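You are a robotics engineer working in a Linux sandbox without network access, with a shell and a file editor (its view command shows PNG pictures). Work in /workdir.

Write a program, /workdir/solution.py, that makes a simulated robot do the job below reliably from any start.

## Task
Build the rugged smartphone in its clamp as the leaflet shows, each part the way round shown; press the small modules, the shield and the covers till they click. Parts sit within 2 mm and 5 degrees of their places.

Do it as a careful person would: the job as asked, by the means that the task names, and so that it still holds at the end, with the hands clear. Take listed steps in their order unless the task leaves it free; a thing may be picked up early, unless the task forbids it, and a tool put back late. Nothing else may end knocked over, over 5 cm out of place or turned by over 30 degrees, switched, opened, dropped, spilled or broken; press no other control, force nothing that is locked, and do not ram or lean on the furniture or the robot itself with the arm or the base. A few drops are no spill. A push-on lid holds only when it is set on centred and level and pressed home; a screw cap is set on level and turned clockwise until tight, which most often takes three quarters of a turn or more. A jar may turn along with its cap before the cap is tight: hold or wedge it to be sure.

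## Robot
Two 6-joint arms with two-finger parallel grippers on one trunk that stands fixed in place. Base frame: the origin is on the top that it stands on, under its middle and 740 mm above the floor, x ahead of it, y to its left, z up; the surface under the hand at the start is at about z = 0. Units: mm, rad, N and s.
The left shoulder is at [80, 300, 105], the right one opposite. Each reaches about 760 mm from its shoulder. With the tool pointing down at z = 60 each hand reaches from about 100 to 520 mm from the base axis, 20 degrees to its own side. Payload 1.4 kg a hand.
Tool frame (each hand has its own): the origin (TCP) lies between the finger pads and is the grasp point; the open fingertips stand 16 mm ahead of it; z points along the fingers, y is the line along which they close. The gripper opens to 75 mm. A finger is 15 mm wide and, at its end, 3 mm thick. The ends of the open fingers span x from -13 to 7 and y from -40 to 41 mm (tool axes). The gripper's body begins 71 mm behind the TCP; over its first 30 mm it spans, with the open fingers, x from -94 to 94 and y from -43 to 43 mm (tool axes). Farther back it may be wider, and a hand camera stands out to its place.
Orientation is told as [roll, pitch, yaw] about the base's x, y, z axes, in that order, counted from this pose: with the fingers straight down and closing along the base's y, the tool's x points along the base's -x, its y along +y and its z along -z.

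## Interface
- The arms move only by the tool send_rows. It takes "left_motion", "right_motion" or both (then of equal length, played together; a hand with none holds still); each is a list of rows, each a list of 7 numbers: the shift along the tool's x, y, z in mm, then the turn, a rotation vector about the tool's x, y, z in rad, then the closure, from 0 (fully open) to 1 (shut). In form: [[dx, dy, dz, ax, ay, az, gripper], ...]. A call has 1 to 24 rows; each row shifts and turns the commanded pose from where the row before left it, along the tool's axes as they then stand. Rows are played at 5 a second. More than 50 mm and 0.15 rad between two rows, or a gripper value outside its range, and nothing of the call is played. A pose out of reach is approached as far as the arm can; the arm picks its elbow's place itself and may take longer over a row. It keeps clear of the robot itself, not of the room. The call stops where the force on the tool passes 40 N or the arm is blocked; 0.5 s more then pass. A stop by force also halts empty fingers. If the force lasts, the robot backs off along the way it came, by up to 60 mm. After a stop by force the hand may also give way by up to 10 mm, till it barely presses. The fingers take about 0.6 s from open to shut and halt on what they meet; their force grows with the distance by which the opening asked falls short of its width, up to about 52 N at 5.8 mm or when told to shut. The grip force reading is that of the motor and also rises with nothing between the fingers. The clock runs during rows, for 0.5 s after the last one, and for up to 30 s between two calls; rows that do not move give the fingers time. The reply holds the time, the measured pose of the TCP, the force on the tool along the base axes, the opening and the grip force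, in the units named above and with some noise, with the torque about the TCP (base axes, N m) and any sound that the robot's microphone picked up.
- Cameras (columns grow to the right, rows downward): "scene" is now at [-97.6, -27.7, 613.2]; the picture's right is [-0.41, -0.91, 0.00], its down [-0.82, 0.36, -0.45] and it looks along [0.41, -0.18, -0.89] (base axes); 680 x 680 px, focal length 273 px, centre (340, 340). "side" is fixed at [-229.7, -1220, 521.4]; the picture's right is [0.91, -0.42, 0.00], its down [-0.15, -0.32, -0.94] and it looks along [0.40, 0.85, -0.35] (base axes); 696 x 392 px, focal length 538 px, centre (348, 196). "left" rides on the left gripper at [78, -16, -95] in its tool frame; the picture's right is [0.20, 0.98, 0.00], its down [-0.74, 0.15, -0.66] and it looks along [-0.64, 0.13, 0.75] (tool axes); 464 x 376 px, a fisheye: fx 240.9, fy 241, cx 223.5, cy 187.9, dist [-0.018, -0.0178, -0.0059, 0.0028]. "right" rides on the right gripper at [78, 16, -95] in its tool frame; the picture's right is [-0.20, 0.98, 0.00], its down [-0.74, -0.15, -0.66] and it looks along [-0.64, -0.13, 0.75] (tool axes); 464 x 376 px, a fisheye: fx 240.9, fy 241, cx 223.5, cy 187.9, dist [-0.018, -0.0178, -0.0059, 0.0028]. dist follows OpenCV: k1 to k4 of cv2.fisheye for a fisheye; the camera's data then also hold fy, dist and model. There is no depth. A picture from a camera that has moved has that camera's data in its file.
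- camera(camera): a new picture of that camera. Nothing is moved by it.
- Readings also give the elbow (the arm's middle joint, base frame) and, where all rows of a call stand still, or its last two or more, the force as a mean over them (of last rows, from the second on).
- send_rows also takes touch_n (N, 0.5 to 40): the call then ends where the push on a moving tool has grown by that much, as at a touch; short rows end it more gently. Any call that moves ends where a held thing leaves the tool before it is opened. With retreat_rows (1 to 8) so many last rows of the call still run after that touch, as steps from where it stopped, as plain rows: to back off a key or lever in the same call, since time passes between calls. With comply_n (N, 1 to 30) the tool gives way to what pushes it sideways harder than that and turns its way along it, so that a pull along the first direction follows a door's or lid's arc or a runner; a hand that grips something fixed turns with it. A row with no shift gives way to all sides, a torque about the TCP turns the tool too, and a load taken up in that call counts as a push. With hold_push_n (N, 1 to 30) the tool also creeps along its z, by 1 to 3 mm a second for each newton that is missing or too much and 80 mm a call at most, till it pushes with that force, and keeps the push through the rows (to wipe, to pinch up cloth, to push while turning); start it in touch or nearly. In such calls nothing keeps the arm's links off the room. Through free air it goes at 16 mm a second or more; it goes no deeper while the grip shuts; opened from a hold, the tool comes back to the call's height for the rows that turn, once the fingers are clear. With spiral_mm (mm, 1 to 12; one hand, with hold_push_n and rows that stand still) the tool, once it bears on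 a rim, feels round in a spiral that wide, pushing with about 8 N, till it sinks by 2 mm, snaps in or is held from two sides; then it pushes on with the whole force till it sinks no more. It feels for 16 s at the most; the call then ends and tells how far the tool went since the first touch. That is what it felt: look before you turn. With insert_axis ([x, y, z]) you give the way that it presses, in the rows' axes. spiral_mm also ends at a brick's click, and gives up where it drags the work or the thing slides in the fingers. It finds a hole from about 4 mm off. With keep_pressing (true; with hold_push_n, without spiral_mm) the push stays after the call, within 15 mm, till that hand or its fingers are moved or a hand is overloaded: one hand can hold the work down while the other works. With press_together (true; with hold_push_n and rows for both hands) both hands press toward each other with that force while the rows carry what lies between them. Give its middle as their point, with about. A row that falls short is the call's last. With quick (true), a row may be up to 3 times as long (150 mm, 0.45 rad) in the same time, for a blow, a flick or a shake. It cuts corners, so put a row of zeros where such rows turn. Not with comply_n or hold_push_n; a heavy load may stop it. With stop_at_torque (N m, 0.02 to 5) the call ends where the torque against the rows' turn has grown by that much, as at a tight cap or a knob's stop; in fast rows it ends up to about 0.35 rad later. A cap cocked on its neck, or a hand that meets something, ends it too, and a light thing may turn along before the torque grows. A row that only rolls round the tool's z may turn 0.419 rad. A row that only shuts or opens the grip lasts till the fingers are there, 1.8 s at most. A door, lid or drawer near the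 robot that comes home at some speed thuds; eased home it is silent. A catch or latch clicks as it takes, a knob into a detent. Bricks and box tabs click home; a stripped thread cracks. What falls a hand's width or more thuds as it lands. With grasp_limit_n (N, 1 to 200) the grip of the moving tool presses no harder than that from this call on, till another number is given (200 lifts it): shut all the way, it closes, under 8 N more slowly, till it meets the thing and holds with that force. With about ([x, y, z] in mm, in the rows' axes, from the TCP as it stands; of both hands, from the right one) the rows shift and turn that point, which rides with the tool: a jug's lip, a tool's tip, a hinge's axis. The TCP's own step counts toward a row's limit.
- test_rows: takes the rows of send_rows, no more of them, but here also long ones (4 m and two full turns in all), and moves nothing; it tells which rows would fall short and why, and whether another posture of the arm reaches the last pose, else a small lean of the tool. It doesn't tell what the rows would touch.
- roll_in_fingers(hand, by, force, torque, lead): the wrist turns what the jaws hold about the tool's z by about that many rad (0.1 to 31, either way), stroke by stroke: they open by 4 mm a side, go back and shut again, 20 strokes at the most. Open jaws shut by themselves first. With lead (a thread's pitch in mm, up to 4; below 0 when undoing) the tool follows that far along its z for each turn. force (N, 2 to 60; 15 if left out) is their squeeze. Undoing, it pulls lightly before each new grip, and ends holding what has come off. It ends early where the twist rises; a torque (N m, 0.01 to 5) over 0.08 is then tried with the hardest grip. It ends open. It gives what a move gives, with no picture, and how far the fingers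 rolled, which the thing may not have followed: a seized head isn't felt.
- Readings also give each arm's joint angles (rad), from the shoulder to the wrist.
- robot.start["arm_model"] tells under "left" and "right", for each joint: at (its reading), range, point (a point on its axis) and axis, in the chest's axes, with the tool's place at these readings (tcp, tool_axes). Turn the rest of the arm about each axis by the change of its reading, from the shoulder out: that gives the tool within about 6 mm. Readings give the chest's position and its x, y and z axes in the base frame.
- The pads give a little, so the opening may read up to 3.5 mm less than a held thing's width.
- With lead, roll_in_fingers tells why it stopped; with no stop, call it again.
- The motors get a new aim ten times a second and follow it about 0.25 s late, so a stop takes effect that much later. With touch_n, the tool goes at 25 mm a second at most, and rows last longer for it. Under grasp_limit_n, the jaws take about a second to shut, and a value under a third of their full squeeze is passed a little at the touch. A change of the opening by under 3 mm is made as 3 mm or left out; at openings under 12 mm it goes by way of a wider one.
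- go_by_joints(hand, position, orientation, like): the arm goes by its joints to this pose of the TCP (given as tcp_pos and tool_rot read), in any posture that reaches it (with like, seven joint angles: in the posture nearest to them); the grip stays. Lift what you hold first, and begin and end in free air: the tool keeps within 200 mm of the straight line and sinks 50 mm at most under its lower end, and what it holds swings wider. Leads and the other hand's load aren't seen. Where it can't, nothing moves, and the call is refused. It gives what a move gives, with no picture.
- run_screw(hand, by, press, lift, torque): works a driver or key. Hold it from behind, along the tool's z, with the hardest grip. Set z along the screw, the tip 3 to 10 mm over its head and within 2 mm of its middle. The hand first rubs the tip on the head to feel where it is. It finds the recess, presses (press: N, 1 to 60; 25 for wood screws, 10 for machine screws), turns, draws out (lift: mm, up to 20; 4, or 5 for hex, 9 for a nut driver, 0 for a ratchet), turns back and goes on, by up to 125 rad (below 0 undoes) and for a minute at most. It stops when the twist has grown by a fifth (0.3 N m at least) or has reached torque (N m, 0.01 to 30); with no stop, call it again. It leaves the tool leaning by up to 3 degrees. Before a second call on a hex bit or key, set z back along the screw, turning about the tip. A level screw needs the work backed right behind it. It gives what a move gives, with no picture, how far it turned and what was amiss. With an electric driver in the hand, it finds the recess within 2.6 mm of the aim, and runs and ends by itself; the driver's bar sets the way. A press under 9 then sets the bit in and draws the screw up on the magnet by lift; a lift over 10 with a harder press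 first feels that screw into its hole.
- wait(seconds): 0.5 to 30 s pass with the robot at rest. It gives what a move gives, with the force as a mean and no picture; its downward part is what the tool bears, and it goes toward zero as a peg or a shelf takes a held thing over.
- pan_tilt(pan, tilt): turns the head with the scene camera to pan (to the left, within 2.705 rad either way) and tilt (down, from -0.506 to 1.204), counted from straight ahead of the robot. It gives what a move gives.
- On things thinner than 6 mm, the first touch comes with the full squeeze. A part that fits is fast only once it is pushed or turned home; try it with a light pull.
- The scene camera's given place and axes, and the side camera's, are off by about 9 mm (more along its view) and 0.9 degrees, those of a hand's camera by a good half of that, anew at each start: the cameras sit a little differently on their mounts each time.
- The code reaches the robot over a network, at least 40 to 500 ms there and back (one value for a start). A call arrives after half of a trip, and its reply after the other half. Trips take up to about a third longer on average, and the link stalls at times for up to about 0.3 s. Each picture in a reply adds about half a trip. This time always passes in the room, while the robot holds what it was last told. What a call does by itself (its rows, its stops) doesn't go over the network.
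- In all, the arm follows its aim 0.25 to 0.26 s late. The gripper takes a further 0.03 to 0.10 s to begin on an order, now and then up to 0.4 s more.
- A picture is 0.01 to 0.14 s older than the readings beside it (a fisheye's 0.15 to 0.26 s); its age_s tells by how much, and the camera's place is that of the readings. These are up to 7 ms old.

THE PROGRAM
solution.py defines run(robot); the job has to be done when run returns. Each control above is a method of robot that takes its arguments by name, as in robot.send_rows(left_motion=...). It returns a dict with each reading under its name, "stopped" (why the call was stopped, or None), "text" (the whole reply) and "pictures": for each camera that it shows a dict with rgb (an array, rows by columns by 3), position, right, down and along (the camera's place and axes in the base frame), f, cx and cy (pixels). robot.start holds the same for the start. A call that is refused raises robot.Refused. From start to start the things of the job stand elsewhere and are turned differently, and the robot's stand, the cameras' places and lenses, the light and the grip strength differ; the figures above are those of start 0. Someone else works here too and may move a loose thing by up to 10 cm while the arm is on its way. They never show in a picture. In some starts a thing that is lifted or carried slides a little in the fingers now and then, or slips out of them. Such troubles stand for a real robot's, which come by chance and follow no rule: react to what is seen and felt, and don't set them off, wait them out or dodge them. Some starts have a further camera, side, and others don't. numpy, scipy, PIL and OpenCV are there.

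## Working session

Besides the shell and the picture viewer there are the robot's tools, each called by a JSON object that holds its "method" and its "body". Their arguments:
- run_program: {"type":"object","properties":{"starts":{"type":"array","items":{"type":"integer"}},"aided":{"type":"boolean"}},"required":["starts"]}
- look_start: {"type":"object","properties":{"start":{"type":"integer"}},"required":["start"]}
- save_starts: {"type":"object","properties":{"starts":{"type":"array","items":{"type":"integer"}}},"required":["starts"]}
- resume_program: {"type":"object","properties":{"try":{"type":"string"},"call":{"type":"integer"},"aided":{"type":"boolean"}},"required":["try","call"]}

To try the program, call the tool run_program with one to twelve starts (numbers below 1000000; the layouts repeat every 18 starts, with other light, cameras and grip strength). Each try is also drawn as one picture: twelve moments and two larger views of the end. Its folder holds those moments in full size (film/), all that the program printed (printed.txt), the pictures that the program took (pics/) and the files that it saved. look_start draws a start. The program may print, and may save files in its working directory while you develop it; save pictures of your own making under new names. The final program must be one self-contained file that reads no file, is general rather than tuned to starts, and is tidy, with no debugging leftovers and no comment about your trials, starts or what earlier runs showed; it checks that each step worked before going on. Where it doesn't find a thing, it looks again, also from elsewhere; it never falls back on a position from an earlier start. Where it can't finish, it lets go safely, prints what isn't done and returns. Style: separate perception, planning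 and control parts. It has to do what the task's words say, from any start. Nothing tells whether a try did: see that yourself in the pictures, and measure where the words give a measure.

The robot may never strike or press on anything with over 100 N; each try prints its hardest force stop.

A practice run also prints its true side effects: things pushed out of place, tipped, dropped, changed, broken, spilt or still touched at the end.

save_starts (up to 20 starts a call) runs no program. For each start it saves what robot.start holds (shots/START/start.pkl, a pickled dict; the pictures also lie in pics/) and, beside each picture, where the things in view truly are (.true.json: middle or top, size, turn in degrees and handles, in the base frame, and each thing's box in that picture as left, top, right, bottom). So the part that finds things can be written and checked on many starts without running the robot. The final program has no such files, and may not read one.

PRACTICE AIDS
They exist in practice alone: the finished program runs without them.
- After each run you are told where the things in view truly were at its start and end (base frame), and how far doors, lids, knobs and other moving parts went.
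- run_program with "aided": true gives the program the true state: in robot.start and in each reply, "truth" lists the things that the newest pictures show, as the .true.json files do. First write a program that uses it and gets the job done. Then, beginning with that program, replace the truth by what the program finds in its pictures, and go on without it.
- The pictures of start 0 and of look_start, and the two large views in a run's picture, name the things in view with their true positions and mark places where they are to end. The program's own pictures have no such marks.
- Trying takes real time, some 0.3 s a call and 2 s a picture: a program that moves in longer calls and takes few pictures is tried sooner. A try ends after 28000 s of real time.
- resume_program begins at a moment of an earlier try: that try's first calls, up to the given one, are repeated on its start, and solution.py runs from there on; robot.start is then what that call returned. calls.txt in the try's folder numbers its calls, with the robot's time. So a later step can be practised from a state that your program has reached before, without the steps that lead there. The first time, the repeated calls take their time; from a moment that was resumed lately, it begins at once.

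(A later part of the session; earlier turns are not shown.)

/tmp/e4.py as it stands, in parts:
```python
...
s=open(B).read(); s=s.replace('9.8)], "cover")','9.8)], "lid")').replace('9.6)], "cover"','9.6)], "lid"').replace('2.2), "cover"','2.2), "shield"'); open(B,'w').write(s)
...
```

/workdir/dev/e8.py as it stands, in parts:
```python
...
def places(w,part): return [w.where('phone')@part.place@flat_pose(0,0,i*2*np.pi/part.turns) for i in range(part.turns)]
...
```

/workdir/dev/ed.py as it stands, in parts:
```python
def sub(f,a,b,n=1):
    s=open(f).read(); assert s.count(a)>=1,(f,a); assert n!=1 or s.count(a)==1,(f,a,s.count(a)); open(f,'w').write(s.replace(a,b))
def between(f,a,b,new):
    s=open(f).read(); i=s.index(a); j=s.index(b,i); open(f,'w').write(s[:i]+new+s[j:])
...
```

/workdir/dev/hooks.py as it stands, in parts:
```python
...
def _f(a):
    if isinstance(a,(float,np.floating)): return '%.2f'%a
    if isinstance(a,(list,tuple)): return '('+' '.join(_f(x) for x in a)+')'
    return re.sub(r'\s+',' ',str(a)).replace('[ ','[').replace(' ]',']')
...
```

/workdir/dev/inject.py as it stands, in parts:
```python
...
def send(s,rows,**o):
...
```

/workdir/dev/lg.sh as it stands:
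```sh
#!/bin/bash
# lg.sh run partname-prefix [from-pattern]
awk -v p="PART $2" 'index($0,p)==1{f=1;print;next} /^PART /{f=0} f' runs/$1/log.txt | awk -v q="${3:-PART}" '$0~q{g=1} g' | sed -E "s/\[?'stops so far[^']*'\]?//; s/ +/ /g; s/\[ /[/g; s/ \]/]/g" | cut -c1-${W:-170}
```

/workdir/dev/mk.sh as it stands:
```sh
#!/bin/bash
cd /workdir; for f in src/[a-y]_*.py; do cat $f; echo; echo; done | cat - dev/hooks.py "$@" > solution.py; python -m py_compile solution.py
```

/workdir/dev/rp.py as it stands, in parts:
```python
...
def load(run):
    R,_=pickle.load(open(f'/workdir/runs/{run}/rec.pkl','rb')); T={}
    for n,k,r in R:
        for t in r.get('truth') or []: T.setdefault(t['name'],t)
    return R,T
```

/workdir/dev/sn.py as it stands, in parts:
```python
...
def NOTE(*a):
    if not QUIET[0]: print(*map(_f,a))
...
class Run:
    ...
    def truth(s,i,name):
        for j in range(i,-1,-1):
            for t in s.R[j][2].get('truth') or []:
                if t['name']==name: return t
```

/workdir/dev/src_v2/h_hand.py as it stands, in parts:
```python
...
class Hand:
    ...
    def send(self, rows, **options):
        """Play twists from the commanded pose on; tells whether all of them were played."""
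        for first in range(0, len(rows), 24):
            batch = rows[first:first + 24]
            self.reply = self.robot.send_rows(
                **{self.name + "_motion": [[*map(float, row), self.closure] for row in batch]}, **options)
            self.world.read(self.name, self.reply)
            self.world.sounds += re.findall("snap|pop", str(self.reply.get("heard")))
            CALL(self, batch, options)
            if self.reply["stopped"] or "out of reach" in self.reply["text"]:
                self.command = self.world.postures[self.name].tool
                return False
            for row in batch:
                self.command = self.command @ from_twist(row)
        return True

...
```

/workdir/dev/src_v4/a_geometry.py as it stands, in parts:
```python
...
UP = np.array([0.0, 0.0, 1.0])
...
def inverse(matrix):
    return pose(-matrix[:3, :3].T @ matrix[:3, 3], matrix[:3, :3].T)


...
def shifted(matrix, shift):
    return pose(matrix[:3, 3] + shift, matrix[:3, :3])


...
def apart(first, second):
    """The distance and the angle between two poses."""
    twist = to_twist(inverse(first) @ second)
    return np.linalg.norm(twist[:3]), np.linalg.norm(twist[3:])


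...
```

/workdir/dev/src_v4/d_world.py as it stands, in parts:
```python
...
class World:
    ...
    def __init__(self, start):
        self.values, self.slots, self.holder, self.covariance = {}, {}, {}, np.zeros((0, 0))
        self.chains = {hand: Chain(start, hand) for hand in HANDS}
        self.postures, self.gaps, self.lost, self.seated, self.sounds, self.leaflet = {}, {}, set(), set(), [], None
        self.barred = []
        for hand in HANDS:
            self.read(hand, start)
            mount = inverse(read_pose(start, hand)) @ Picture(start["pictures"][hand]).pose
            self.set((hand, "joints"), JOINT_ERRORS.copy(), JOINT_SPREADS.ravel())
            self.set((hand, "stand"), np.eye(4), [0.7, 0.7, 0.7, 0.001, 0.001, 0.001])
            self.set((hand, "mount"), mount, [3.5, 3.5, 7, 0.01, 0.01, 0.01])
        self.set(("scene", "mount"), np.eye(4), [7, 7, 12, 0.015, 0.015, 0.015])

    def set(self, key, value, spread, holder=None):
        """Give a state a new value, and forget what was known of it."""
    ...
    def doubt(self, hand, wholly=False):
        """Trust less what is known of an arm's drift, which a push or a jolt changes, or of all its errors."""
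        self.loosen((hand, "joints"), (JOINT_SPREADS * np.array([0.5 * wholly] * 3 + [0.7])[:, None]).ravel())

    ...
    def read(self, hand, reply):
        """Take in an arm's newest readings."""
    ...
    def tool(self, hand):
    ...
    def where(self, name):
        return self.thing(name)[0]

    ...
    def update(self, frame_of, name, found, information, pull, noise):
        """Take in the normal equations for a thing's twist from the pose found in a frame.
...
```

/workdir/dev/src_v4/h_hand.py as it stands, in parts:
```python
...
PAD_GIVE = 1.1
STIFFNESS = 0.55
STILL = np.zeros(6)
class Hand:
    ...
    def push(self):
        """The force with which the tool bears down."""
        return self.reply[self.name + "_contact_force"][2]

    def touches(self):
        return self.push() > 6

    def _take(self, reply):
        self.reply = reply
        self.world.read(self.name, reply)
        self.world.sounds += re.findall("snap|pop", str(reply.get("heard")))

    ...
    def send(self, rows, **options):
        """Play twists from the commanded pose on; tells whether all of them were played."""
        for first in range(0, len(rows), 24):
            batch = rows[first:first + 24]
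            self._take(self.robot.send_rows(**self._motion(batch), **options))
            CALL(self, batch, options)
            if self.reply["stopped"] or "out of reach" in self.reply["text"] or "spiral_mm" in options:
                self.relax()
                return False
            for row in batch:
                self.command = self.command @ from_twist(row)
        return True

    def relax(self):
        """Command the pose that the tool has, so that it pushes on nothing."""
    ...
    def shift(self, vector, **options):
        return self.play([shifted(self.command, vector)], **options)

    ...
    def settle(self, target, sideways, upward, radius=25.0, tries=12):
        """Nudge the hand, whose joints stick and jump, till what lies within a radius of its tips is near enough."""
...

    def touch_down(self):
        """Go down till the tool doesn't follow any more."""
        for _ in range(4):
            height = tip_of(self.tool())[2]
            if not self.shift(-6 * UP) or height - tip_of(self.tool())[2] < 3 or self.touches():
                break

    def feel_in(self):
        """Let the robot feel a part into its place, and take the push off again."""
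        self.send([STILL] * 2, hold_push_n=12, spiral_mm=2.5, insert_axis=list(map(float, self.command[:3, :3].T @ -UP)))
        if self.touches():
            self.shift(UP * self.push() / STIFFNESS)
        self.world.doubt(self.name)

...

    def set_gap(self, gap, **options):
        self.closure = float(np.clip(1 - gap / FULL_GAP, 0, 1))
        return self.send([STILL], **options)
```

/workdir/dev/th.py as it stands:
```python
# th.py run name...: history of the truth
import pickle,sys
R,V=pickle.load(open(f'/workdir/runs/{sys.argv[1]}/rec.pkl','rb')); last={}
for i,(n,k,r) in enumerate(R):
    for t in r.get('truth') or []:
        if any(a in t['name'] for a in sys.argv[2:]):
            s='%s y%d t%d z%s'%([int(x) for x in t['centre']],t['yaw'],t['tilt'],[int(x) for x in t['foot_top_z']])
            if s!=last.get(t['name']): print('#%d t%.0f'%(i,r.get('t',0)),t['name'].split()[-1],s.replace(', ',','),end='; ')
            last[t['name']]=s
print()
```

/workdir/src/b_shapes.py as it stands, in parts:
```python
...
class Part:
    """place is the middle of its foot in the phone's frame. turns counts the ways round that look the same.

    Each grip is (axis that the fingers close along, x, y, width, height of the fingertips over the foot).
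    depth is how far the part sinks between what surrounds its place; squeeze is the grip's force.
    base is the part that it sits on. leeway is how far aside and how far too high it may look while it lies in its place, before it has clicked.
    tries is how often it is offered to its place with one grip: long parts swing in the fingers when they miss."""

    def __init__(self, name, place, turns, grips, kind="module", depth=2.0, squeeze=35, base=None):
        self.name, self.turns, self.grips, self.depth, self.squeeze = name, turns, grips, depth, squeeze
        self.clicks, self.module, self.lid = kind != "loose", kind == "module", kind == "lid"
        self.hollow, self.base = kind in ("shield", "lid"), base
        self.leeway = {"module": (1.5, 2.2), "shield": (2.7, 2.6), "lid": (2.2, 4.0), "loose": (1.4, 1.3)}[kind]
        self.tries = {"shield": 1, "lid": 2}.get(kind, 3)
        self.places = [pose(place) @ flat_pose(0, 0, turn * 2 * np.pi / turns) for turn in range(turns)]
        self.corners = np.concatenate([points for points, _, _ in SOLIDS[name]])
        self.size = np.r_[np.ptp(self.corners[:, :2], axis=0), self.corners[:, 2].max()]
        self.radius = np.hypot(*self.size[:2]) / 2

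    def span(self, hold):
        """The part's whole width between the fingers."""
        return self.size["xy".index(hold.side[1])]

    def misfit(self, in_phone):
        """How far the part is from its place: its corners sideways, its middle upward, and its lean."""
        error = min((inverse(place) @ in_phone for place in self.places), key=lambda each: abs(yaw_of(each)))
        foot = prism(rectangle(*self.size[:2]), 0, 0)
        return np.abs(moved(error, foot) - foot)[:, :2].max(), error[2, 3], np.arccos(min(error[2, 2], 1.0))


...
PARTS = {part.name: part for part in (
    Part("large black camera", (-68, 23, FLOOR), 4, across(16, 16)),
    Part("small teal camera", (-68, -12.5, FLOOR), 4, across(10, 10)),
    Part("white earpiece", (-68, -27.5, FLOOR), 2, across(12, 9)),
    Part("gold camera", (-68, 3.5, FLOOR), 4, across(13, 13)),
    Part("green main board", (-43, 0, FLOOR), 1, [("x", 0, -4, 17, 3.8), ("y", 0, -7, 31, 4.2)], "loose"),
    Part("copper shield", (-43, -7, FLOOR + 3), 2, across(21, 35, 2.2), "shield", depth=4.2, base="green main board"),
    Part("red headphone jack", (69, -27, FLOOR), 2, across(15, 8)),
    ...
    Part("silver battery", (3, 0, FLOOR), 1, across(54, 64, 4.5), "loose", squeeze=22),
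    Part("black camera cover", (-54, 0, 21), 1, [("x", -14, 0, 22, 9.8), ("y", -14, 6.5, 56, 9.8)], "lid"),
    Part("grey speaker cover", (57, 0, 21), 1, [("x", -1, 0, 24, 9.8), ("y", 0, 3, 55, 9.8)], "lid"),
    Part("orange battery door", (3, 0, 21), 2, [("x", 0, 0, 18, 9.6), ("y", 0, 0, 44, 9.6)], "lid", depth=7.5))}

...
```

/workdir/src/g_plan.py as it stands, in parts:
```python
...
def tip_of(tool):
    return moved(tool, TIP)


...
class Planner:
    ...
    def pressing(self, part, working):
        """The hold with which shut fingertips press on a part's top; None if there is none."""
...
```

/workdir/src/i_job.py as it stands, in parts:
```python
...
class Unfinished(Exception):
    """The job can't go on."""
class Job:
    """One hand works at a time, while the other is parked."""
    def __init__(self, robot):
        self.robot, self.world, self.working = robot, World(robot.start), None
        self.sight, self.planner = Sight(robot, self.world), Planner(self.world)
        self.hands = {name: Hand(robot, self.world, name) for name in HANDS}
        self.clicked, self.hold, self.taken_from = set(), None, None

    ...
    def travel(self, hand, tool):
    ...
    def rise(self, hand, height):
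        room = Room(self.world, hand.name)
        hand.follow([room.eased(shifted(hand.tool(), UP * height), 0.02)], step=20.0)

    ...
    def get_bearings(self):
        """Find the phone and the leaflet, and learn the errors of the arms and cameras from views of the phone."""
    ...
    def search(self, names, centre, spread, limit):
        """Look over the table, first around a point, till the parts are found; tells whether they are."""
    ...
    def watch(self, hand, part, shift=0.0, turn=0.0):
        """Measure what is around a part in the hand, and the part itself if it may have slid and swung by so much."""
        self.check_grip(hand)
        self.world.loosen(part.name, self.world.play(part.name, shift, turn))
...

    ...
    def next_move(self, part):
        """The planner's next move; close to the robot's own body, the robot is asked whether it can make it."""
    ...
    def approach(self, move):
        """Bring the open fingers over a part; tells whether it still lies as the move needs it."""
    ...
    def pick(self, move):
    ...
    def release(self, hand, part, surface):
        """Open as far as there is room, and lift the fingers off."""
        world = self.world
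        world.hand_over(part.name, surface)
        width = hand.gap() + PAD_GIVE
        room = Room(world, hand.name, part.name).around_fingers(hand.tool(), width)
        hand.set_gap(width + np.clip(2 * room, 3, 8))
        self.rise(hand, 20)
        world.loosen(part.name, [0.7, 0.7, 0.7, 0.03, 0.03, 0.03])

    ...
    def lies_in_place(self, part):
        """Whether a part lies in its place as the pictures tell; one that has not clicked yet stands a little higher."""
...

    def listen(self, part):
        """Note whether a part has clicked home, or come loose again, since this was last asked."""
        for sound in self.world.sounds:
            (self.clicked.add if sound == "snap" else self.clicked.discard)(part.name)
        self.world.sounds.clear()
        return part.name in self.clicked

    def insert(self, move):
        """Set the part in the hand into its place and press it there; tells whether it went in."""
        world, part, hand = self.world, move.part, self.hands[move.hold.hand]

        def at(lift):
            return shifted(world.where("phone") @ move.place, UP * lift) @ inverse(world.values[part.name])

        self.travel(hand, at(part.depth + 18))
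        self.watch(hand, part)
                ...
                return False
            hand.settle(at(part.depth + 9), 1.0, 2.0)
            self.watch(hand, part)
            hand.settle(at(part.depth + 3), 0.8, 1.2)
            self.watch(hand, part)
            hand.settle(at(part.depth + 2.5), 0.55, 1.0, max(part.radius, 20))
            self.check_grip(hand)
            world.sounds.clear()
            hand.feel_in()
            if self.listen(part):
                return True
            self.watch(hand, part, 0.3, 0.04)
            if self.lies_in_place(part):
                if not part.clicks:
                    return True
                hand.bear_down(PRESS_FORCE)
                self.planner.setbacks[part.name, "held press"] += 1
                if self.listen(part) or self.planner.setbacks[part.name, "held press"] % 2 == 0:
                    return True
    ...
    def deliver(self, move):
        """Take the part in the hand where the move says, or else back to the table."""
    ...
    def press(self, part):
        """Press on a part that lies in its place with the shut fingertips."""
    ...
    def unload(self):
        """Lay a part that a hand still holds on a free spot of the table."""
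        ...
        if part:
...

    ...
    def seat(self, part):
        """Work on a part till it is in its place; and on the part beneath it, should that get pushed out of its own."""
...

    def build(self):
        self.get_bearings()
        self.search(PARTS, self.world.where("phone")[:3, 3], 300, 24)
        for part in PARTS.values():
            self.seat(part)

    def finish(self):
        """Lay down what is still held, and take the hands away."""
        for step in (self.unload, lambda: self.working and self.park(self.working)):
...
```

```bash
cd /workdir && cp -r src dev/src_v5 && cat > /tmp/e1.py <<'E'
exec(open('/workdir/dev/ed.py').read())
sub(D,'''        self.postures, self.gaps, self.lost, self.seated, self.sounds, self.leaflet = {}, {}, set(), set(), [], None
        self.barred = []
''','''        self.postures, self.gaps, self.lost, self.seated, self.leaflet = {}, {}, set(), set(), None
        self.barred, self.heard = [], collections.Counter()
''')
sub(H,'STIFFNESS = 0.55','STIFFNESS = 0.8')
sub(H,'''self.world.sounds += re.findall("snap|pop", str(reply.get("heard")))''','''self.world.heard.update(re.findall("snap|pop", str(reply.get("heard"))))''')
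sub(H,''' or "out of reach" in self.reply["text"] or "spiral_mm" in options:''',''' or "out of reach" in self.reply["text"]:''')
between(H,'    def feel_in(self):','    def set_gap(','''    def ease_off(self):
        """Take a push off, and slowly: a hand that springs back pulls out what it holds."""
        for _ in range(4):
            if self.touches():
                self.shift(UP * (self.push() - 3) / STIFFNESS, step=5.0)
        self.relax()
        self.world.doubt(self.name)

    def feel_in(self, force=12, radius=2.5):
        """Let the robot feel a part into its place."""
        self.send([STILL] * 2, hold_push_n=force, spiral_mm=radius, insert_axis=list(map(float, self.command[:3, :3].T @ -UP)))
        self.ease_off()

    def bear_down(self, force):
        """Push harder and harder, till something snaps or the force is reached."""
        snaps = self.world.heard["snap"]
        NOTE("bear")
        for _ in range(10):
            lack = force - self.push()
            if lack <= 0 or self.world.heard["snap"] > snaps or not self.shift(-UP * np.clip(lack / STIFFNESS, 4, 14), step=8.0):
                break
        self.ease_off()

''')
sub(I,'self.clicked, self.hold, self.taken_from = set(), None, None','self.clicked, self.snaps, self.hold, self.taken_from = set(), 0, None, None')
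between(I,'    def listen(self, part):','    def insert(','''    def listen(self, part):
        """Tells whether a part has clicked home: what snaps while it is worked on is taken to be that part."""
        if self.world.heard["snap"] > self.snaps:
            self.clicked.add(part.name)
        self.snaps = self.world.heard["snap"]
        return part.name in self.clicked

    def popped(self):
        """How many of the parts that count as clicked have been heard to come loose again."""
        return len(self.clicked) - self.snaps + self.world.heard["pop"]

''')
sub(I,'''            world.sounds.clear()
''','')
sub(I,'np.clip(2 * room, 3, 8)','np.clip(room, 3, 8)')
sub(I,'''            if self.listen(part):
                self.world.set(''','''            if self.listen(part) and not self.popped():
                self.world.set(''')
sub(I,'''    def build(self):
''','''    def secure(self, last):
        """Press home again what has popped out, which may be any of the parts around the last one."""
        for part in sorted(map(PARTS.get, self.clicked), key=lambda part: apart(part.places[0], last.places[0])[0] - part.radius):
            if self.popped() > 0 and self.planner.pressing(part, None):
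                NOTE("secure", part.name)
                self.press(part)
                if self.popped() > 0 and not self.lies_in_place(part):
                    self.clicked.discard(part.name)
                    self.seat(part)
        if self.popped() > 0:
            raise Unfinished(f"a part near the {last.name} came loose and would not click again")

    def build(self):
''')
sub(I,'''            self.seat(part)

    def finish''','''            self.seat(part)
            self.secure(part)

    def finish''')
E
python /tmp/e1.py; cat dev/ed.py; grep -n "sounds" src/*.py; python - <<'E'
import pickle,glob,collections,re
C=collections.Counter()
for run in sorted(glob.glob('/workdir/runs/022*')):
    R,V=pickle.load(open(run+'/rec.pkl','rb'))
    for n,k,r in R:
        if 'spiral_mm' in k: C[re.sub(r'[-\d.]+','#',str(r['stopped']))[:200]+' // '+re.sub(r'[-\d.]+','#',r['text'].split('\n')[0])[:300]]+=1
for k,v in C.items(): print(v,k)
E
```

```text
def sub(f,a,b,n=1):
    s=open(f).read(); assert s.count(a)>=1,(f,a); assert n!=1 or s.count(a)==1,(f,a,s.count(a)); open(f,'w').write(s.replace(a,b))
def between(f,a,b,new):
    s=open(f).read(); i=s.index(a); j=s.index(b,i); open(f,'w').write(s[:i]+new+s[j:])
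A,B,C,D,E,F,G,H,I=['/workdir/src/'+n+'.py' for n in 'a_geometry b_shapes c_vision d_world e_find f_sight g_plan h_hand i_job'.split()]
14 stopped in row # (left hand): it sank and bears again, or is held from two sides; the commanded pose is now the measured one // t: #
29 None // t: #
14 stopped in row # (right hand): it sank and bears again, or is held from two sides; the commanded pose is now the measured one // t: #
```

```bash
cd /workdir && cat > /tmp/e2.py <<'E'
exec(open('/workdir/dev/ed.py').read())
sub(H,'''        self.relax()
        self.world.doubt(self.name)

    def feel_in''','''        self.relax()

    def feel_in''')
sub(H,'''        self.send([STILL] * 2, hold_push_n=force, spiral_mm=radius, insert_axis=list(map(float, self.command[:3, :3].T @ -UP)))
        self.ease_off()
''','''        if self.send([STILL] * 2, hold_push_n=force, spiral_mm=radius, insert_axis=list(map(float, self.command[:3, :3].T @ -UP))):
            self.ease_off()
        self.world.doubt(self.name)
''')
sub(H,'''                break
        self.ease_off()
''','''                break
        self.ease_off()
        self.world.doubt(self.name)
''')
sub(I,'''            raise Unfinished(f"a part near the {last.name} came loose and would not click again")
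''','''            print(f"Perhaps not done: a part near the {last.name} came loose and was not heard to click again.")
            self.world.heard["pop"] -= self.popped()
''')
E
python /tmp/e2.py; cat > dev/exp_shield.py <<'E'

# experiment: offer the shield repeatedly under different protocols
def build(s):
    w=s.world; s.get_bearings(); sh,bd=PARTS['copper shield'],PARTS['green main board']
    s.search([sh.name,bd.name],w.where('phone')[:3,3],300,24); s.seat(bd)
    T=lambda n:(lambda t:'%s t%d z%s'%(np.array(t['centre'][:2],int),t['tilt'],np.array(t['foot_top_z'],int)))(s.robot.truth[n])
    print('board',T(bd.name))
    rng=np.random.default_rng(1); done=0
    while done<len(PROT):
        sh.squeeze=PROT[done][0]
        try:
            move=s.next_move(sh)
            if not s.approach(move): continue
            s.pick(move)
            if move.spot is not None: s.deliver(move); continue
            hand=s.hands[move.hold.hand]; print(move.hold.side,move.hold.tilt,'grip',hand.reply[hand.name+'_grip_force'])
            while done<len(PROT):
                sq,mode,off=PROT[done]
                if sq!=sh.squeeze: sh.squeeze=sq; hand.set_gap(0,grasp_limit_n=sq); print('grip',hand.reply[hand.name+'_grip_force'])
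                at=lambda lift: shifted(w.where('phone')@shifted(move.place,(*off,0)),UP*lift)@inverse(w.values[sh.name])
                s.travel(hand,at(sh.depth+18)) if tip_of(hand.tool())[2]>60 or apart(hand.tool(),at(10))[0]>30 else None
                s.watch(hand,sh,0.3,0.02)
                hand.settle(at(sh.depth+9),1,2); s.watch(hand,sh); hand.settle(at(sh.depth+3),0.8,1.2); s.watch(hand,sh); hand.settle(at(sh.depth+2.5),0.55,1.0,20)
                t0=T(sh.name)
                if mode=='touch': hand.shift(-4*UP); hand.touch_down(); hand.relax()
                else: hand.feel_in(*mode)
                f=hand.push(); s.watch(hand,sh,0.3,0.04); done+=1
                print(sq,mode,off,t0,'>',T(sh.name),'B',T(bd.name),'SNAP'*s.listen(sh),'mf',_f([float(x) for x in sh.misfit(inverse(w.where('phone'))@w.where(sh.name))]))
                if s.listen(sh): return s.release(hand,sh,'phone')
                s.rise(hand,sh.depth+8); s.watch(hand,sh,0.3,0.02)
                if s.robot.truth[sh.name]['tilt']>4: s.unload(); break
        except Setback as e: print(e); s.unload()
Job.build=build
PROT=[(35,'touch',(0,0))]*3+[(60,'touch',(0,0))]*2+[(60,'touch',(0,1.5)),(60,(5,1.5),(0,1.2)),(60,(5,1.5),(0,-1.2)),(60,(5,2.5),(0,1.5)),(60,(5,2.5),(1.2,-1.5))]
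E
dev/mk.sh dev/exp_shield.py
```

```text
(no output)
```

{"method": "run_program", "body": {"starts": [43,50,37], "aided": true}}

```text
start 43: the program ran to its end; ended at 399 s after 289 calls; force stops 0; side effects: none; picture: runs/023_start43/film.png
truly, at the start (base frame, mm): green main board middle [223.0, -198.0, 4.0], turned -106.0 degrees; silver battery middle [97.0, -51.0, 5.0], turned -173.0 degrees; large black camera middle [275.0, 36.0, 4.0], turned -110.0 degrees; gold camera middle [353.0, 112.0, 4.0], turned 3.0 degrees; small teal camera middle [426.0, -57.0, 4.0], turned -7.0 degrees; white earpiece middle [178.0, 58.0, 4.0], turned -92.0 degrees; loudspeaker middle [239.0, -510.0, 4.0], turned 81.0 degrees; blue charging module middle [399.0, -258.0, 4.0], turned 22.0 degrees; yellow card reader middle [300.0, -535.0, 3.0], turned -68.0 degrees; silver buzzer middle [350.0, 1.0, 3.0], turned 96.0 degrees; red headphone jack middle [159.0, -327.0, 4.0], turned -45.0 degrees; black camera cover middle [412.0, -486.0, 7.0], turned -109.0 degrees; grey speaker cover middle [91.0, -465.0, 7.0], turned 27.0 degrees; orange battery door middle [390.0, -670.0, 7.0], turned 140.0 degrees; copper shield middle [189.0, -39.0, 3.0], turned -64.0 degrees; leaflet middle [574.0, -200.0, 133.0], turned -90.0 degrees
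truly, at the end (base frame, mm): green main board middle [325.0, -157.0, 22.0], turned -90.0 degrees; silver battery middle [97.0, -51.0, 5.0], turned -173.0 degrees; large black camera middle [275.0, 36.0, 4.0], turned -110.0 degrees; gold camera middle [353.0, 112.0, 4.0], turned 3.0 degrees; small teal camera middle [426.0, -57.0, 4.0], turned -7.0 degrees; white earpiece middle [178.0, 58.0, 4.0], turned -92.0 degrees; loudspeaker middle [239.0, -510.0, 4.0], turned 81.0 degrees; blue charging module middle [399.0, -258.0, 4.0], turned 22.0 degrees; yellow card reader middle [300.0, -535.0, 3.0], turned -68.0 degrees; silver buzzer middle [350.0, 1.0, 3.0], turned 96.0 degrees; red headphone jack middle [159.0, -327.0, 4.0], turned -45.0 degrees; black camera cover middle [412.0, -486.0, 7.0], turned -109.0 degrees; grey speaker cover middle [91.0, -465.0, 7.0], turned 27.0 degrees; orange battery door middle [390.0, -670.0, 7.0], turned 140.0 degrees; copper shield middle [234.0, -115.0, 3.0], turned 2.0 degrees; leaflet middle [574.0, -200.0, 133.0], turned -90.0 degrees
board [ 325 -157] t0 z[18 25]
('right', 'x', 1) 0.0 grip 31.7
35 touch (0, 0) [ 318 -157] t0 z[29 35] > [ 318 -156] t0 z[22 28] B [ 325 -157] t0 z[18 25]  mf (0.62 0.02 0.02)
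35 touch (0, 0) [ 318 -157] t0 z[28 34] > [ 317 -157] t0 z[22 28] B [ 325 -157] t0 z[18 25]  mf (0.61 0.72 0.03)
35 touch (0, 0) [ 318 -157] t2 z[26 34] > [ 318 -157] t3 z[21 29] B [ 325 -157] t0 z[18 25]  mf (0.28 1.55 0.01)
grip 49.8
60 touch (0, 0) [ 318 -157] t2 z[26 33] > [ 318 -157] t2 z[21 29] B [ 325 -157] t0 z[18 25]  mf (0.56 1.99 0.00)
60 touch (0, 0) [ 319 -157] t1 z[26 33] > [ 319 -156] t1 z[25 32] B [ 325 -157] t0 z[18 25]  mf (0.84 5.55 0.02)
60 touch (0, 1.5) [ 321 -157] t1 z[26 33] > [ 321 -157] t1 z[25 32] B [ 325 -157] t0 z[18 25]  mf (2.24 6.00 0.03)
60 (5, 1.5) (0, 1.2) [ 323 -157] t5 z[22 32] > [ 322 -157] t6 z[22 32] B [ 325 -157] t0 z[18 25]  mf (2.03 5.50 0.05)
('right', 'x', 1) 0.0 grip 50.2
60 (5, 1.5) (0, -1.2) [ 317 -157] t1 z[28 35] > [ 318 -156] t1 z[22 28] B [ 325 -157] t0 z[18 25]  mf (0.82 0.47 0.03)
60 (5, 2.5) (0, 1.5) [ 319 -157] t1 z[28 34] > [ 320 -157] t1 z[25 31] B [ 325 -157] t0 z[18 25]  mf (1.86 4.26 0.04)
60 (5, 2.5) (1.2, -1.5) [ 317 -159] t1 z[27 33] > [ 317 -159] t1 z[25 31] B [ 325 -157] t0 z[18 25]  mf (1.39 4.49 0.04)
The phone is built.
calls 290 pics 85 cpu 91

start 50: the program ran to its end; ended at 347 s after 289 calls; force stops 0; side effects: none; picture: runs/023_start50/film.png
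truly, at the start (base frame, mm): green main board middle [397.0, 30.0, 4.0], turned 8.0 degrees; silver battery middle [233.0, 367.0, 5.0], turned 161.0 degrees; large black camera middle [185.0, 271.0, 4.0], turned 96.0 degrees; gold camera middle [82.0, 2.0, 4.0], turned 108.0 degrees; small teal camera middle [189.0, 174.0, 4.0], turned 103.0 degrees; white earpiece middle [259.0, 104.0, 4.0], turned 125.0 degrees; loudspeaker middle [108.0, 111.0, 4.0], turned 36.0 degrees; blue charging module middle [367.0, 200.0, 4.0], turned 135.0 degrees; yellow card reader middle [275.0, -100.0, 3.0], turned 98.0 degrees; silver buzzer middle [118.0, 53.0, 3.0], turned -8.0 degrees; red headphone jack middle [417.0, 86.0, 4.0], turned 160.0 degrees; black camera cover middle [486.0, -256.0, 7.0], turned -42.0 degrees; grey speaker cover middle [116.0, -161.0, 7.0], turned 107.0 degrees; orange battery door middle [342.0, -279.0, 7.0], turned -10.0 degrees; copper shield middle [241.0, 223.0, 3.0], turned -120.0 degrees; leaflet middle [574.0, 50.0, 133.0], turned -90.0 degrees
truly, at the end (base frame, mm): green main board middle [325.0, 93.0, 22.0], turned -91.0 degrees; silver battery middle [233.0, 367.0, 5.0], turned 161.0 degrees; large black camera middle [185.0, 271.0, 4.0], turned 96.0 degrees; gold camera middle [82.0, 2.0, 4.0], turned 108.0 degrees; small teal camera middle [189.0, 174.0, 4.0], turned 103.0 degrees; white earpiece middle [259.0, 104.0, 4.0], turned 125.0 degrees; loudspeaker middle [108.0, 111.0, 4.0], turned 36.0 degrees; blue charging module middle [367.0, 200.0, 4.0], turned 135.0 degrees; yellow card reader middle [275.0, -100.0, 3.0], turned 98.0 degrees; silver buzzer middle [118.0, 53.0, 3.0], turned -8.0 degrees; red headphone jack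 middle [417.0, 86.0, 4.0], turned 160.0 degrees; black camera cover middle [486.0, -256.0, 7.0], turned -42.0 degrees; grey speaker cover middle [116.0, -161.0, 7.0], turned 107.0 degrees; orange battery door middle [342.0, -279.0, 7.0], turned -10.0 degrees; copper shield middle [318.0, 93.0, 24.0], turned -91.0 degrees
Setback: no good grip on the green main board.
Setback: no good grip on the green main board.
board [325  93] t0 z[18 25]
('left', 'x', 3) 0.0 grip 35.6
35 touch (0, 0) [318  92] t0 z[28 34] > [318  92] t0 z[22 28] B [325  93] t0 z[18 25]  mf (0.42 0.59 0.02)
35 touch (0, 0) [318  93] t1 z[28 34] > [318  92] t0 z[22 28] B [325  93] t0 z[18 25]  mf (0.49 0.77 0.00)
35 touch (0, 0) [318  93] t1 z[28 35] > [318  93] t1 z[22 28] B [325  93] t0 z[18 25]  mf (0.41 1.09 0.01)
grip 60.4
60 touch (0, 0) [319  93] t1 z[28 35] > [318  93] t1 z[22 28] B [325  93] t0 z[18 25]  mf (0.30 0.92 0.09)
60 touch (0, 0) [318  93] t2 z[27 34] > [317  93] t2 z[21 29] B [325  93] t0 z[18 25]  mf (1.59 1.58 0.05)
60 touch (0, 1.5) [320  93] t2 z[25 33] > [320  94] t2 z[24 31] B [325  93] t0 z[18 25]  mf (1.04 4.46 0.05)
60 (5, 1.5) (0, 1.2) [319  93] t1 z[26 33] > [318  93] t1 z[21 28] B [325  93] t1 z[18 26] SNAP mf (0.40 1.13 0.04)
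The phone is built.
calls 290 pics 81 cpu 46

start 37: the program ran to its end; ended at 493 s after 328 calls; force stops 0; side effects: none; picture: runs/023_start37/film.png
truly, at the start (base frame, mm): green main board middle [128.0, 168.0, 4.0], turned 86.0 degrees; silver battery middle [303.0, 325.0, 5.0], turned 86.0 degrees; large black camera middle [377.0, 208.0, 4.0], turned -62.0 degrees; gold camera middle [219.0, 167.0, 4.0], turned 7.0 degrees; small teal camera middle [385.0, 63.0, 4.0], turned 86.0 degrees; white earpiece middle [298.0, 137.0, 4.0], turned 38.0 degrees; loudspeaker middle [179.0, 75.0, 4.0], turned 15.0 degrees; blue charging module middle [272.0, -253.0, 4.0], turned -155.0 degrees; yellow card reader middle [220.0, -312.0, 3.0], turned -167.0 degrees; silver buzzer middle [170.0, -59.0, 3.0], turned 61.0 degrees; red headphone jack middle [359.0, 23.0, 4.0], turned 16.0 degrees; black camera cover middle [311.0, -165.0, 7.0], turned 8.0 degrees; grey speaker cover middle [324.0, -372.0, 7.0], turned 87.0 degrees; orange battery door middle [187.0, -231.0, 7.0], turned 131.0 degrees; copper shield middle [199.0, 293.0, 3.0], turned 34.0 degrees; leaflet middle [524.0, 0.0, 133.0], turned -90.0 degrees
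truly, at the end (base frame, mm): green main board middle [275.0, 43.0, 22.0], turned -90.0 degrees; silver battery middle [303.0, 325.0, 5.0], turned 86.0 degrees; large black camera middle [377.0, 208.0, 4.0], turned -62.0 degrees; gold camera middle [219.0, 167.0, 4.0], turned 7.0 degrees; small teal camera middle [385.0, 63.0, 4.0], turned 86.0 degrees; white earpiece middle [298.0, 137.0, 4.0], turned 38.0 degrees; loudspeaker middle [179.0, 75.0, 4.0], turned 15.0 degrees; blue charging module middle [272.0, -253.0, 4.0], turned -155.0 degrees; yellow card reader middle [220.0, -312.0, 3.0], turned -167.0 degrees; silver buzzer middle [170.0, -59.0, 3.0], turned 61.0 degrees; red headphone jack middle [359.0, 23.0, 4.0], turned 16.0 degrees; black camera cover middle [311.0, -165.0, 7.0], turned 8.0 degrees; grey speaker cover middle [324.0, -372.0, 7.0], turned 87.0 degrees; orange battery door middle [187.0, -231.0, 7.0], turned 131.0 degrees; copper shield middle [172.0, 3.0, 3.0], turned 0.0 degrees
board [275  43] t0 z[18 25]
('left', 'x', 3) 0.0 grip 32.0
35 touch (0, 0) [267  42] t1 z[27 34] > [268  41] t1 z[25 32] B [275  43] t0 z[18 25]  mf (1.14 3.97 0.01)
35 touch (0, 0) [268  43] t3 z[27 35] > [267  43] t3 z[21 29] B [275  43] t0 z[18 25]  mf (1.08 0.53 0.10)
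35 touch (0, 0) [267  43] t2 z[28 35] > [267  42] t2 z[21 29] B [275  43] t0 z[18 25]  mf (1.77 0.74 0.13)
grip 54.0
60 touch (0, 0) [268  43] t1 z[28 35] > [268  42] t1 z[22 28] B [275  43] t0 z[18 25]  mf (0.32 0.79 0.02)
60 touch (0, 0) [268  43] t1 z[29 35] > [267  43] t1 z[22 28] B [275  43] t0 z[18 25]  mf (0.75 1.23 0.02)
60 touch (0, 1.5) [270  43] t0 z[27 34] > [271  42] t0 z[25 31] B [275  43] t0 z[18 25]  mf (2.89 4.14 0.02)
60 (5, 1.5) (0, 1.2) [269  43] t0 z[27 33] > [270  42] t1 z[24 31] B [275  43] t0 z[18 25]  mf (1.75 3.72 0.04)
60 (5, 1.5) (0, -1.2) [267  43] t1 z[27 33] > [268  42] t1 z[22 28] B [275  43] t0 z[18 25]  mf (0.68 1.14 0.03)
60 (5, 2.5) (0, 1.5) [269  43] t1 z[27 33] > [267  43] t3 z[21 30] B [275  43] t0 z[18 25]  mf (0.53 1.35 0.06)
60 (5, 2.5) (1.2, -1.5) [266  43] t1 z[28 34] > [267  42] t1 z[22 28] B [275  43] t0 z[18 25]  mf (0.76 1.22 0.01)
The phone is built.
calls 329 pics 88 cpu 93
```

```bash
cd /workdir && python dev/th.py 020_start44 buzzer | tr ';' '\n' | tail -12 | tr '\n' ';'; echo; W=150 dev/lg.sh 020_start44 "silver buzzer" | grep -E "MOVE|grip|taken|spiral|misfit|HEARD" ; python dev/shl.py buzzer 019 020 022 | cut -c1-120
```

```text
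#0 t0 buzzer [385,-200,3] y86 t0 z[0,7]; #469 t722 buzzer [384,-199,4] y86 t0 z[1,7]; #471 t725 buzzer [384,-199,23] y86 t0 z[20,26]; #473 t732 buzzer [339,-147,65] y-178 t3 z[62,69]; #474 t737 buzzer [298,-96,44] y-90 t5 z[40,48]; #476 t738 buzzer [299,-96,31] y-89 t5 z[26,35]; #478 t740 buzzer [299,-96,25] y-89 t4 z[21,29]; #480 t743 buzzer [299,-97,22] y-89 t4 z[18,26]; ;
MOVE silver buzzer (right y 0) 0.00 place
 taken [2.5 0. 2.5 0. 0.2 0.] [-0.42 -0.08 0.27 -0. 0.03 -0.05]
grip silver buzzer [0.6 0.29 -0.88] -1.20
 taken [0. 0. 0. 0. 0. 0.] [0. 0. 0. 0. 0. 0.]
 r t742.9 n2 [0. 0. 0.] spiral_mm tip [295.59 -102.68 21.18] F (-0.50 0.10 0.20) gap 8.80 STOP it sank and bears again, or is held from two sides; the
 taken [0. 0. 0. 0. 0. 0.] [0. 0. 0. 0. 0. 0.]
misfit silver buzzer 0.20 0.07 0.28 TRUE [299.0, -97.0] yaw -89.0 tilt 4 z [18.0, 26.0]
019_37 ry0.00  (0,0 t1 z5-12)>(0,0 t0 z0-7)*
019_38 ly0.00  (0,0 t1 z5-12)>(0,0 t0 z0-7)*
019_40 ry0.00  (1,1 t1 z4-11)>(0,0 t1 z0-7)*
019_42 ly-0.12  (-1,0 t1 z6-13)>(0,0 t1 z0-7)*
020_36 ry0.00  (0,0 t2 z6-13)>(0,0 t1 z0-7)*
020_41 ly0.00  (-1,0 t1 z4-11)>(0,0 t0 z0-7)*
020_44 ry0.00  (-1,0 t4 z3-11)>(0,0 t4 z0-8)*
020_46 ly0.00  (-1,0 t1 z5-12)>(0,0 t0 z0-7)*
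020_48 rx0.15 ry-0.36  (1,0 t1 z6-13)>(0,0 t0 z0-7)*
020_49 rx-0.12  (0,0 t4 z4-12)>(0,0 t1 z0-7)*
020_51 ry0.00  (0,0 t2 z5-12)>(0,0 t1 z0-7)*
020_52 ry0.00  (0,0 t1 z4-11)>(0,0 t0 z1-8)
020_53 ry-0.12  (0,0 t1 z3-10)>(0,0 t0 z0-7)*
022_29 ry0.00  (1,0 t2 z4-11)>(0,0 t2 z1-8)
022_43 ry0.00  (0,0 t1 z4-11)>(0,0 t1 z0-7)*
022_50 lx0.00  (0,-1 t1 z7-13)>(0,0 t1 z0-7)*
```

```bash
cd /workdir && sed -n '/def ease_off/,$p' src/h_hand.py; grep -n "def secure" -A16 src/i_job.py
```

```text
    def ease_off(self):
        """Take a push off, and slowly: a hand that springs back pulls out what it holds."""
        for _ in range(4):
            if self.touches():
                self.shift(UP * (self.push() - 3) / STIFFNESS, step=5.0)
        self.relax()

    def feel_in(self, force=12, radius=2.5):
        """Let the robot feel a part into its place."""
        if self.send([STILL] * 2, hold_push_n=force, spiral_mm=radius, insert_axis=list(map(float, self.command[:3, :3].T @ -UP))):
            self.ease_off()
        self.world.doubt(self.name)

    def bear_down(self, force):
        """Push harder and harder, till something snaps or the force is reached."""
        snaps = self.world.heard["snap"]
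        NOTE("bear")
        for _ in range(10):
            lack = force - self.push()
            if lack <= 0 or self.world.heard["snap"] > snaps or not self.shift(-UP * np.clip(lack / STIFFNESS, 4, 14), step=8.0):
                break
        self.ease_off()
        self.world.doubt(self.name)

    def set_gap(self, gap, **options):
        self.closure = float(np.clip(1 - gap / FULL_GAP, 0, 1))
        return self.send([STILL], **options)
449:    def secure(self, last):
450-        """Press home again what has popped out, which may be any of the parts around the last one."""
451-        for part in sorted(map(PARTS.get, self.clicked), key=lambda part: apart(part.places[0], last.places[0])[0] - part.radius):
452-            if self.popped() > 0 and self.planner.pressing(part, None):
453-                NOTE("secure", part.name)
454-                self.press(part)
455-                if self.popped() > 0 and not self.lies_in_place(part):
456-                    self.clicked.discard(part.name)
457-                    self.seat(part)
458-        if self.popped() > 0:
459-            print(f"Perhaps not done: a part near the {last.name} came loose and was not heard to click again.")
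460-            self.world.heard["pop"] -= self.popped()
461-
462-    def build(self):
463-        self.get_bearings()
464-        self.search(PARTS, self.world.where("phone")[:3, 3], 300, 24)
465-        for part in PARTS.values():
```

```bash
cd /workdir && cat > /tmp/e3.py <<'E'
exec(open('/workdir/dev/ed.py').read())
sub(H,'def feel_in(self, force=12, radius=2.5):','def feel_in(self):')
sub(H,'hold_push_n=force, spiral_mm=radius','hold_push_n=12, spiral_mm=2.5')
between(H,'    def touch_down(self):','    def ease_off(','''    def touch_down(self):
        """Go down till the tool doesn't follow any more."""
        self.shift(-4 * UP)
        for _ in range(4):
            height = tip_of(self.tool())[2]
            if self.touches() or not self.shift(-6 * UP) or height - tip_of(self.tool())[2] < 3:
                break

''')
sub(I,'''            hand.feel_in()
''','''            if part.base:  # Feeling round would drag the loose part beneath out of its place.
                hand.touch_down()
                hand.ease_off()
            else:
                hand.feel_in()
''')
sub(B,'''    depth is how far the part sinks between what surrounds its place; squeeze is the grip's force.
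''','''    depth is how far the part sinks between what surrounds its place.
''')
sub(B,'''kind="module", depth=2.0, squeeze=35, base=None):
        self.name, self.turns, self.grips, self.depth, self.squeeze = name, turns, grips, depth, squeeze
''','''kind="module", depth=2.0, squeeze=35, base=None):
        self.name, self.turns, self.grips, self.depth, self.squeeze = name, turns, grips, depth, squeeze
''')
sub(B,'''surrounds its place.
''','''surrounds its place; squeeze is the grip's force.
''')
sub(B,'''{"shield": 1, "lid": 2}.get(kind, 3)''','2 if self.lid else 3')
sub(B,'"shield", depth=4.2, base=','"shield", depth=4.2, squeeze=50, base=')
sub(B,'9.8)], "lid"),','9.8)], "lid", squeeze=50),',2)
sub(B,'"lid", depth=7.5)','"lid", depth=7.5, squeeze=50)')
E
python /tmp/e3.py; dev/mk.sh; grep -n "squeeze=50" src/b_shapes.py | wc -l
```

```text
4
```

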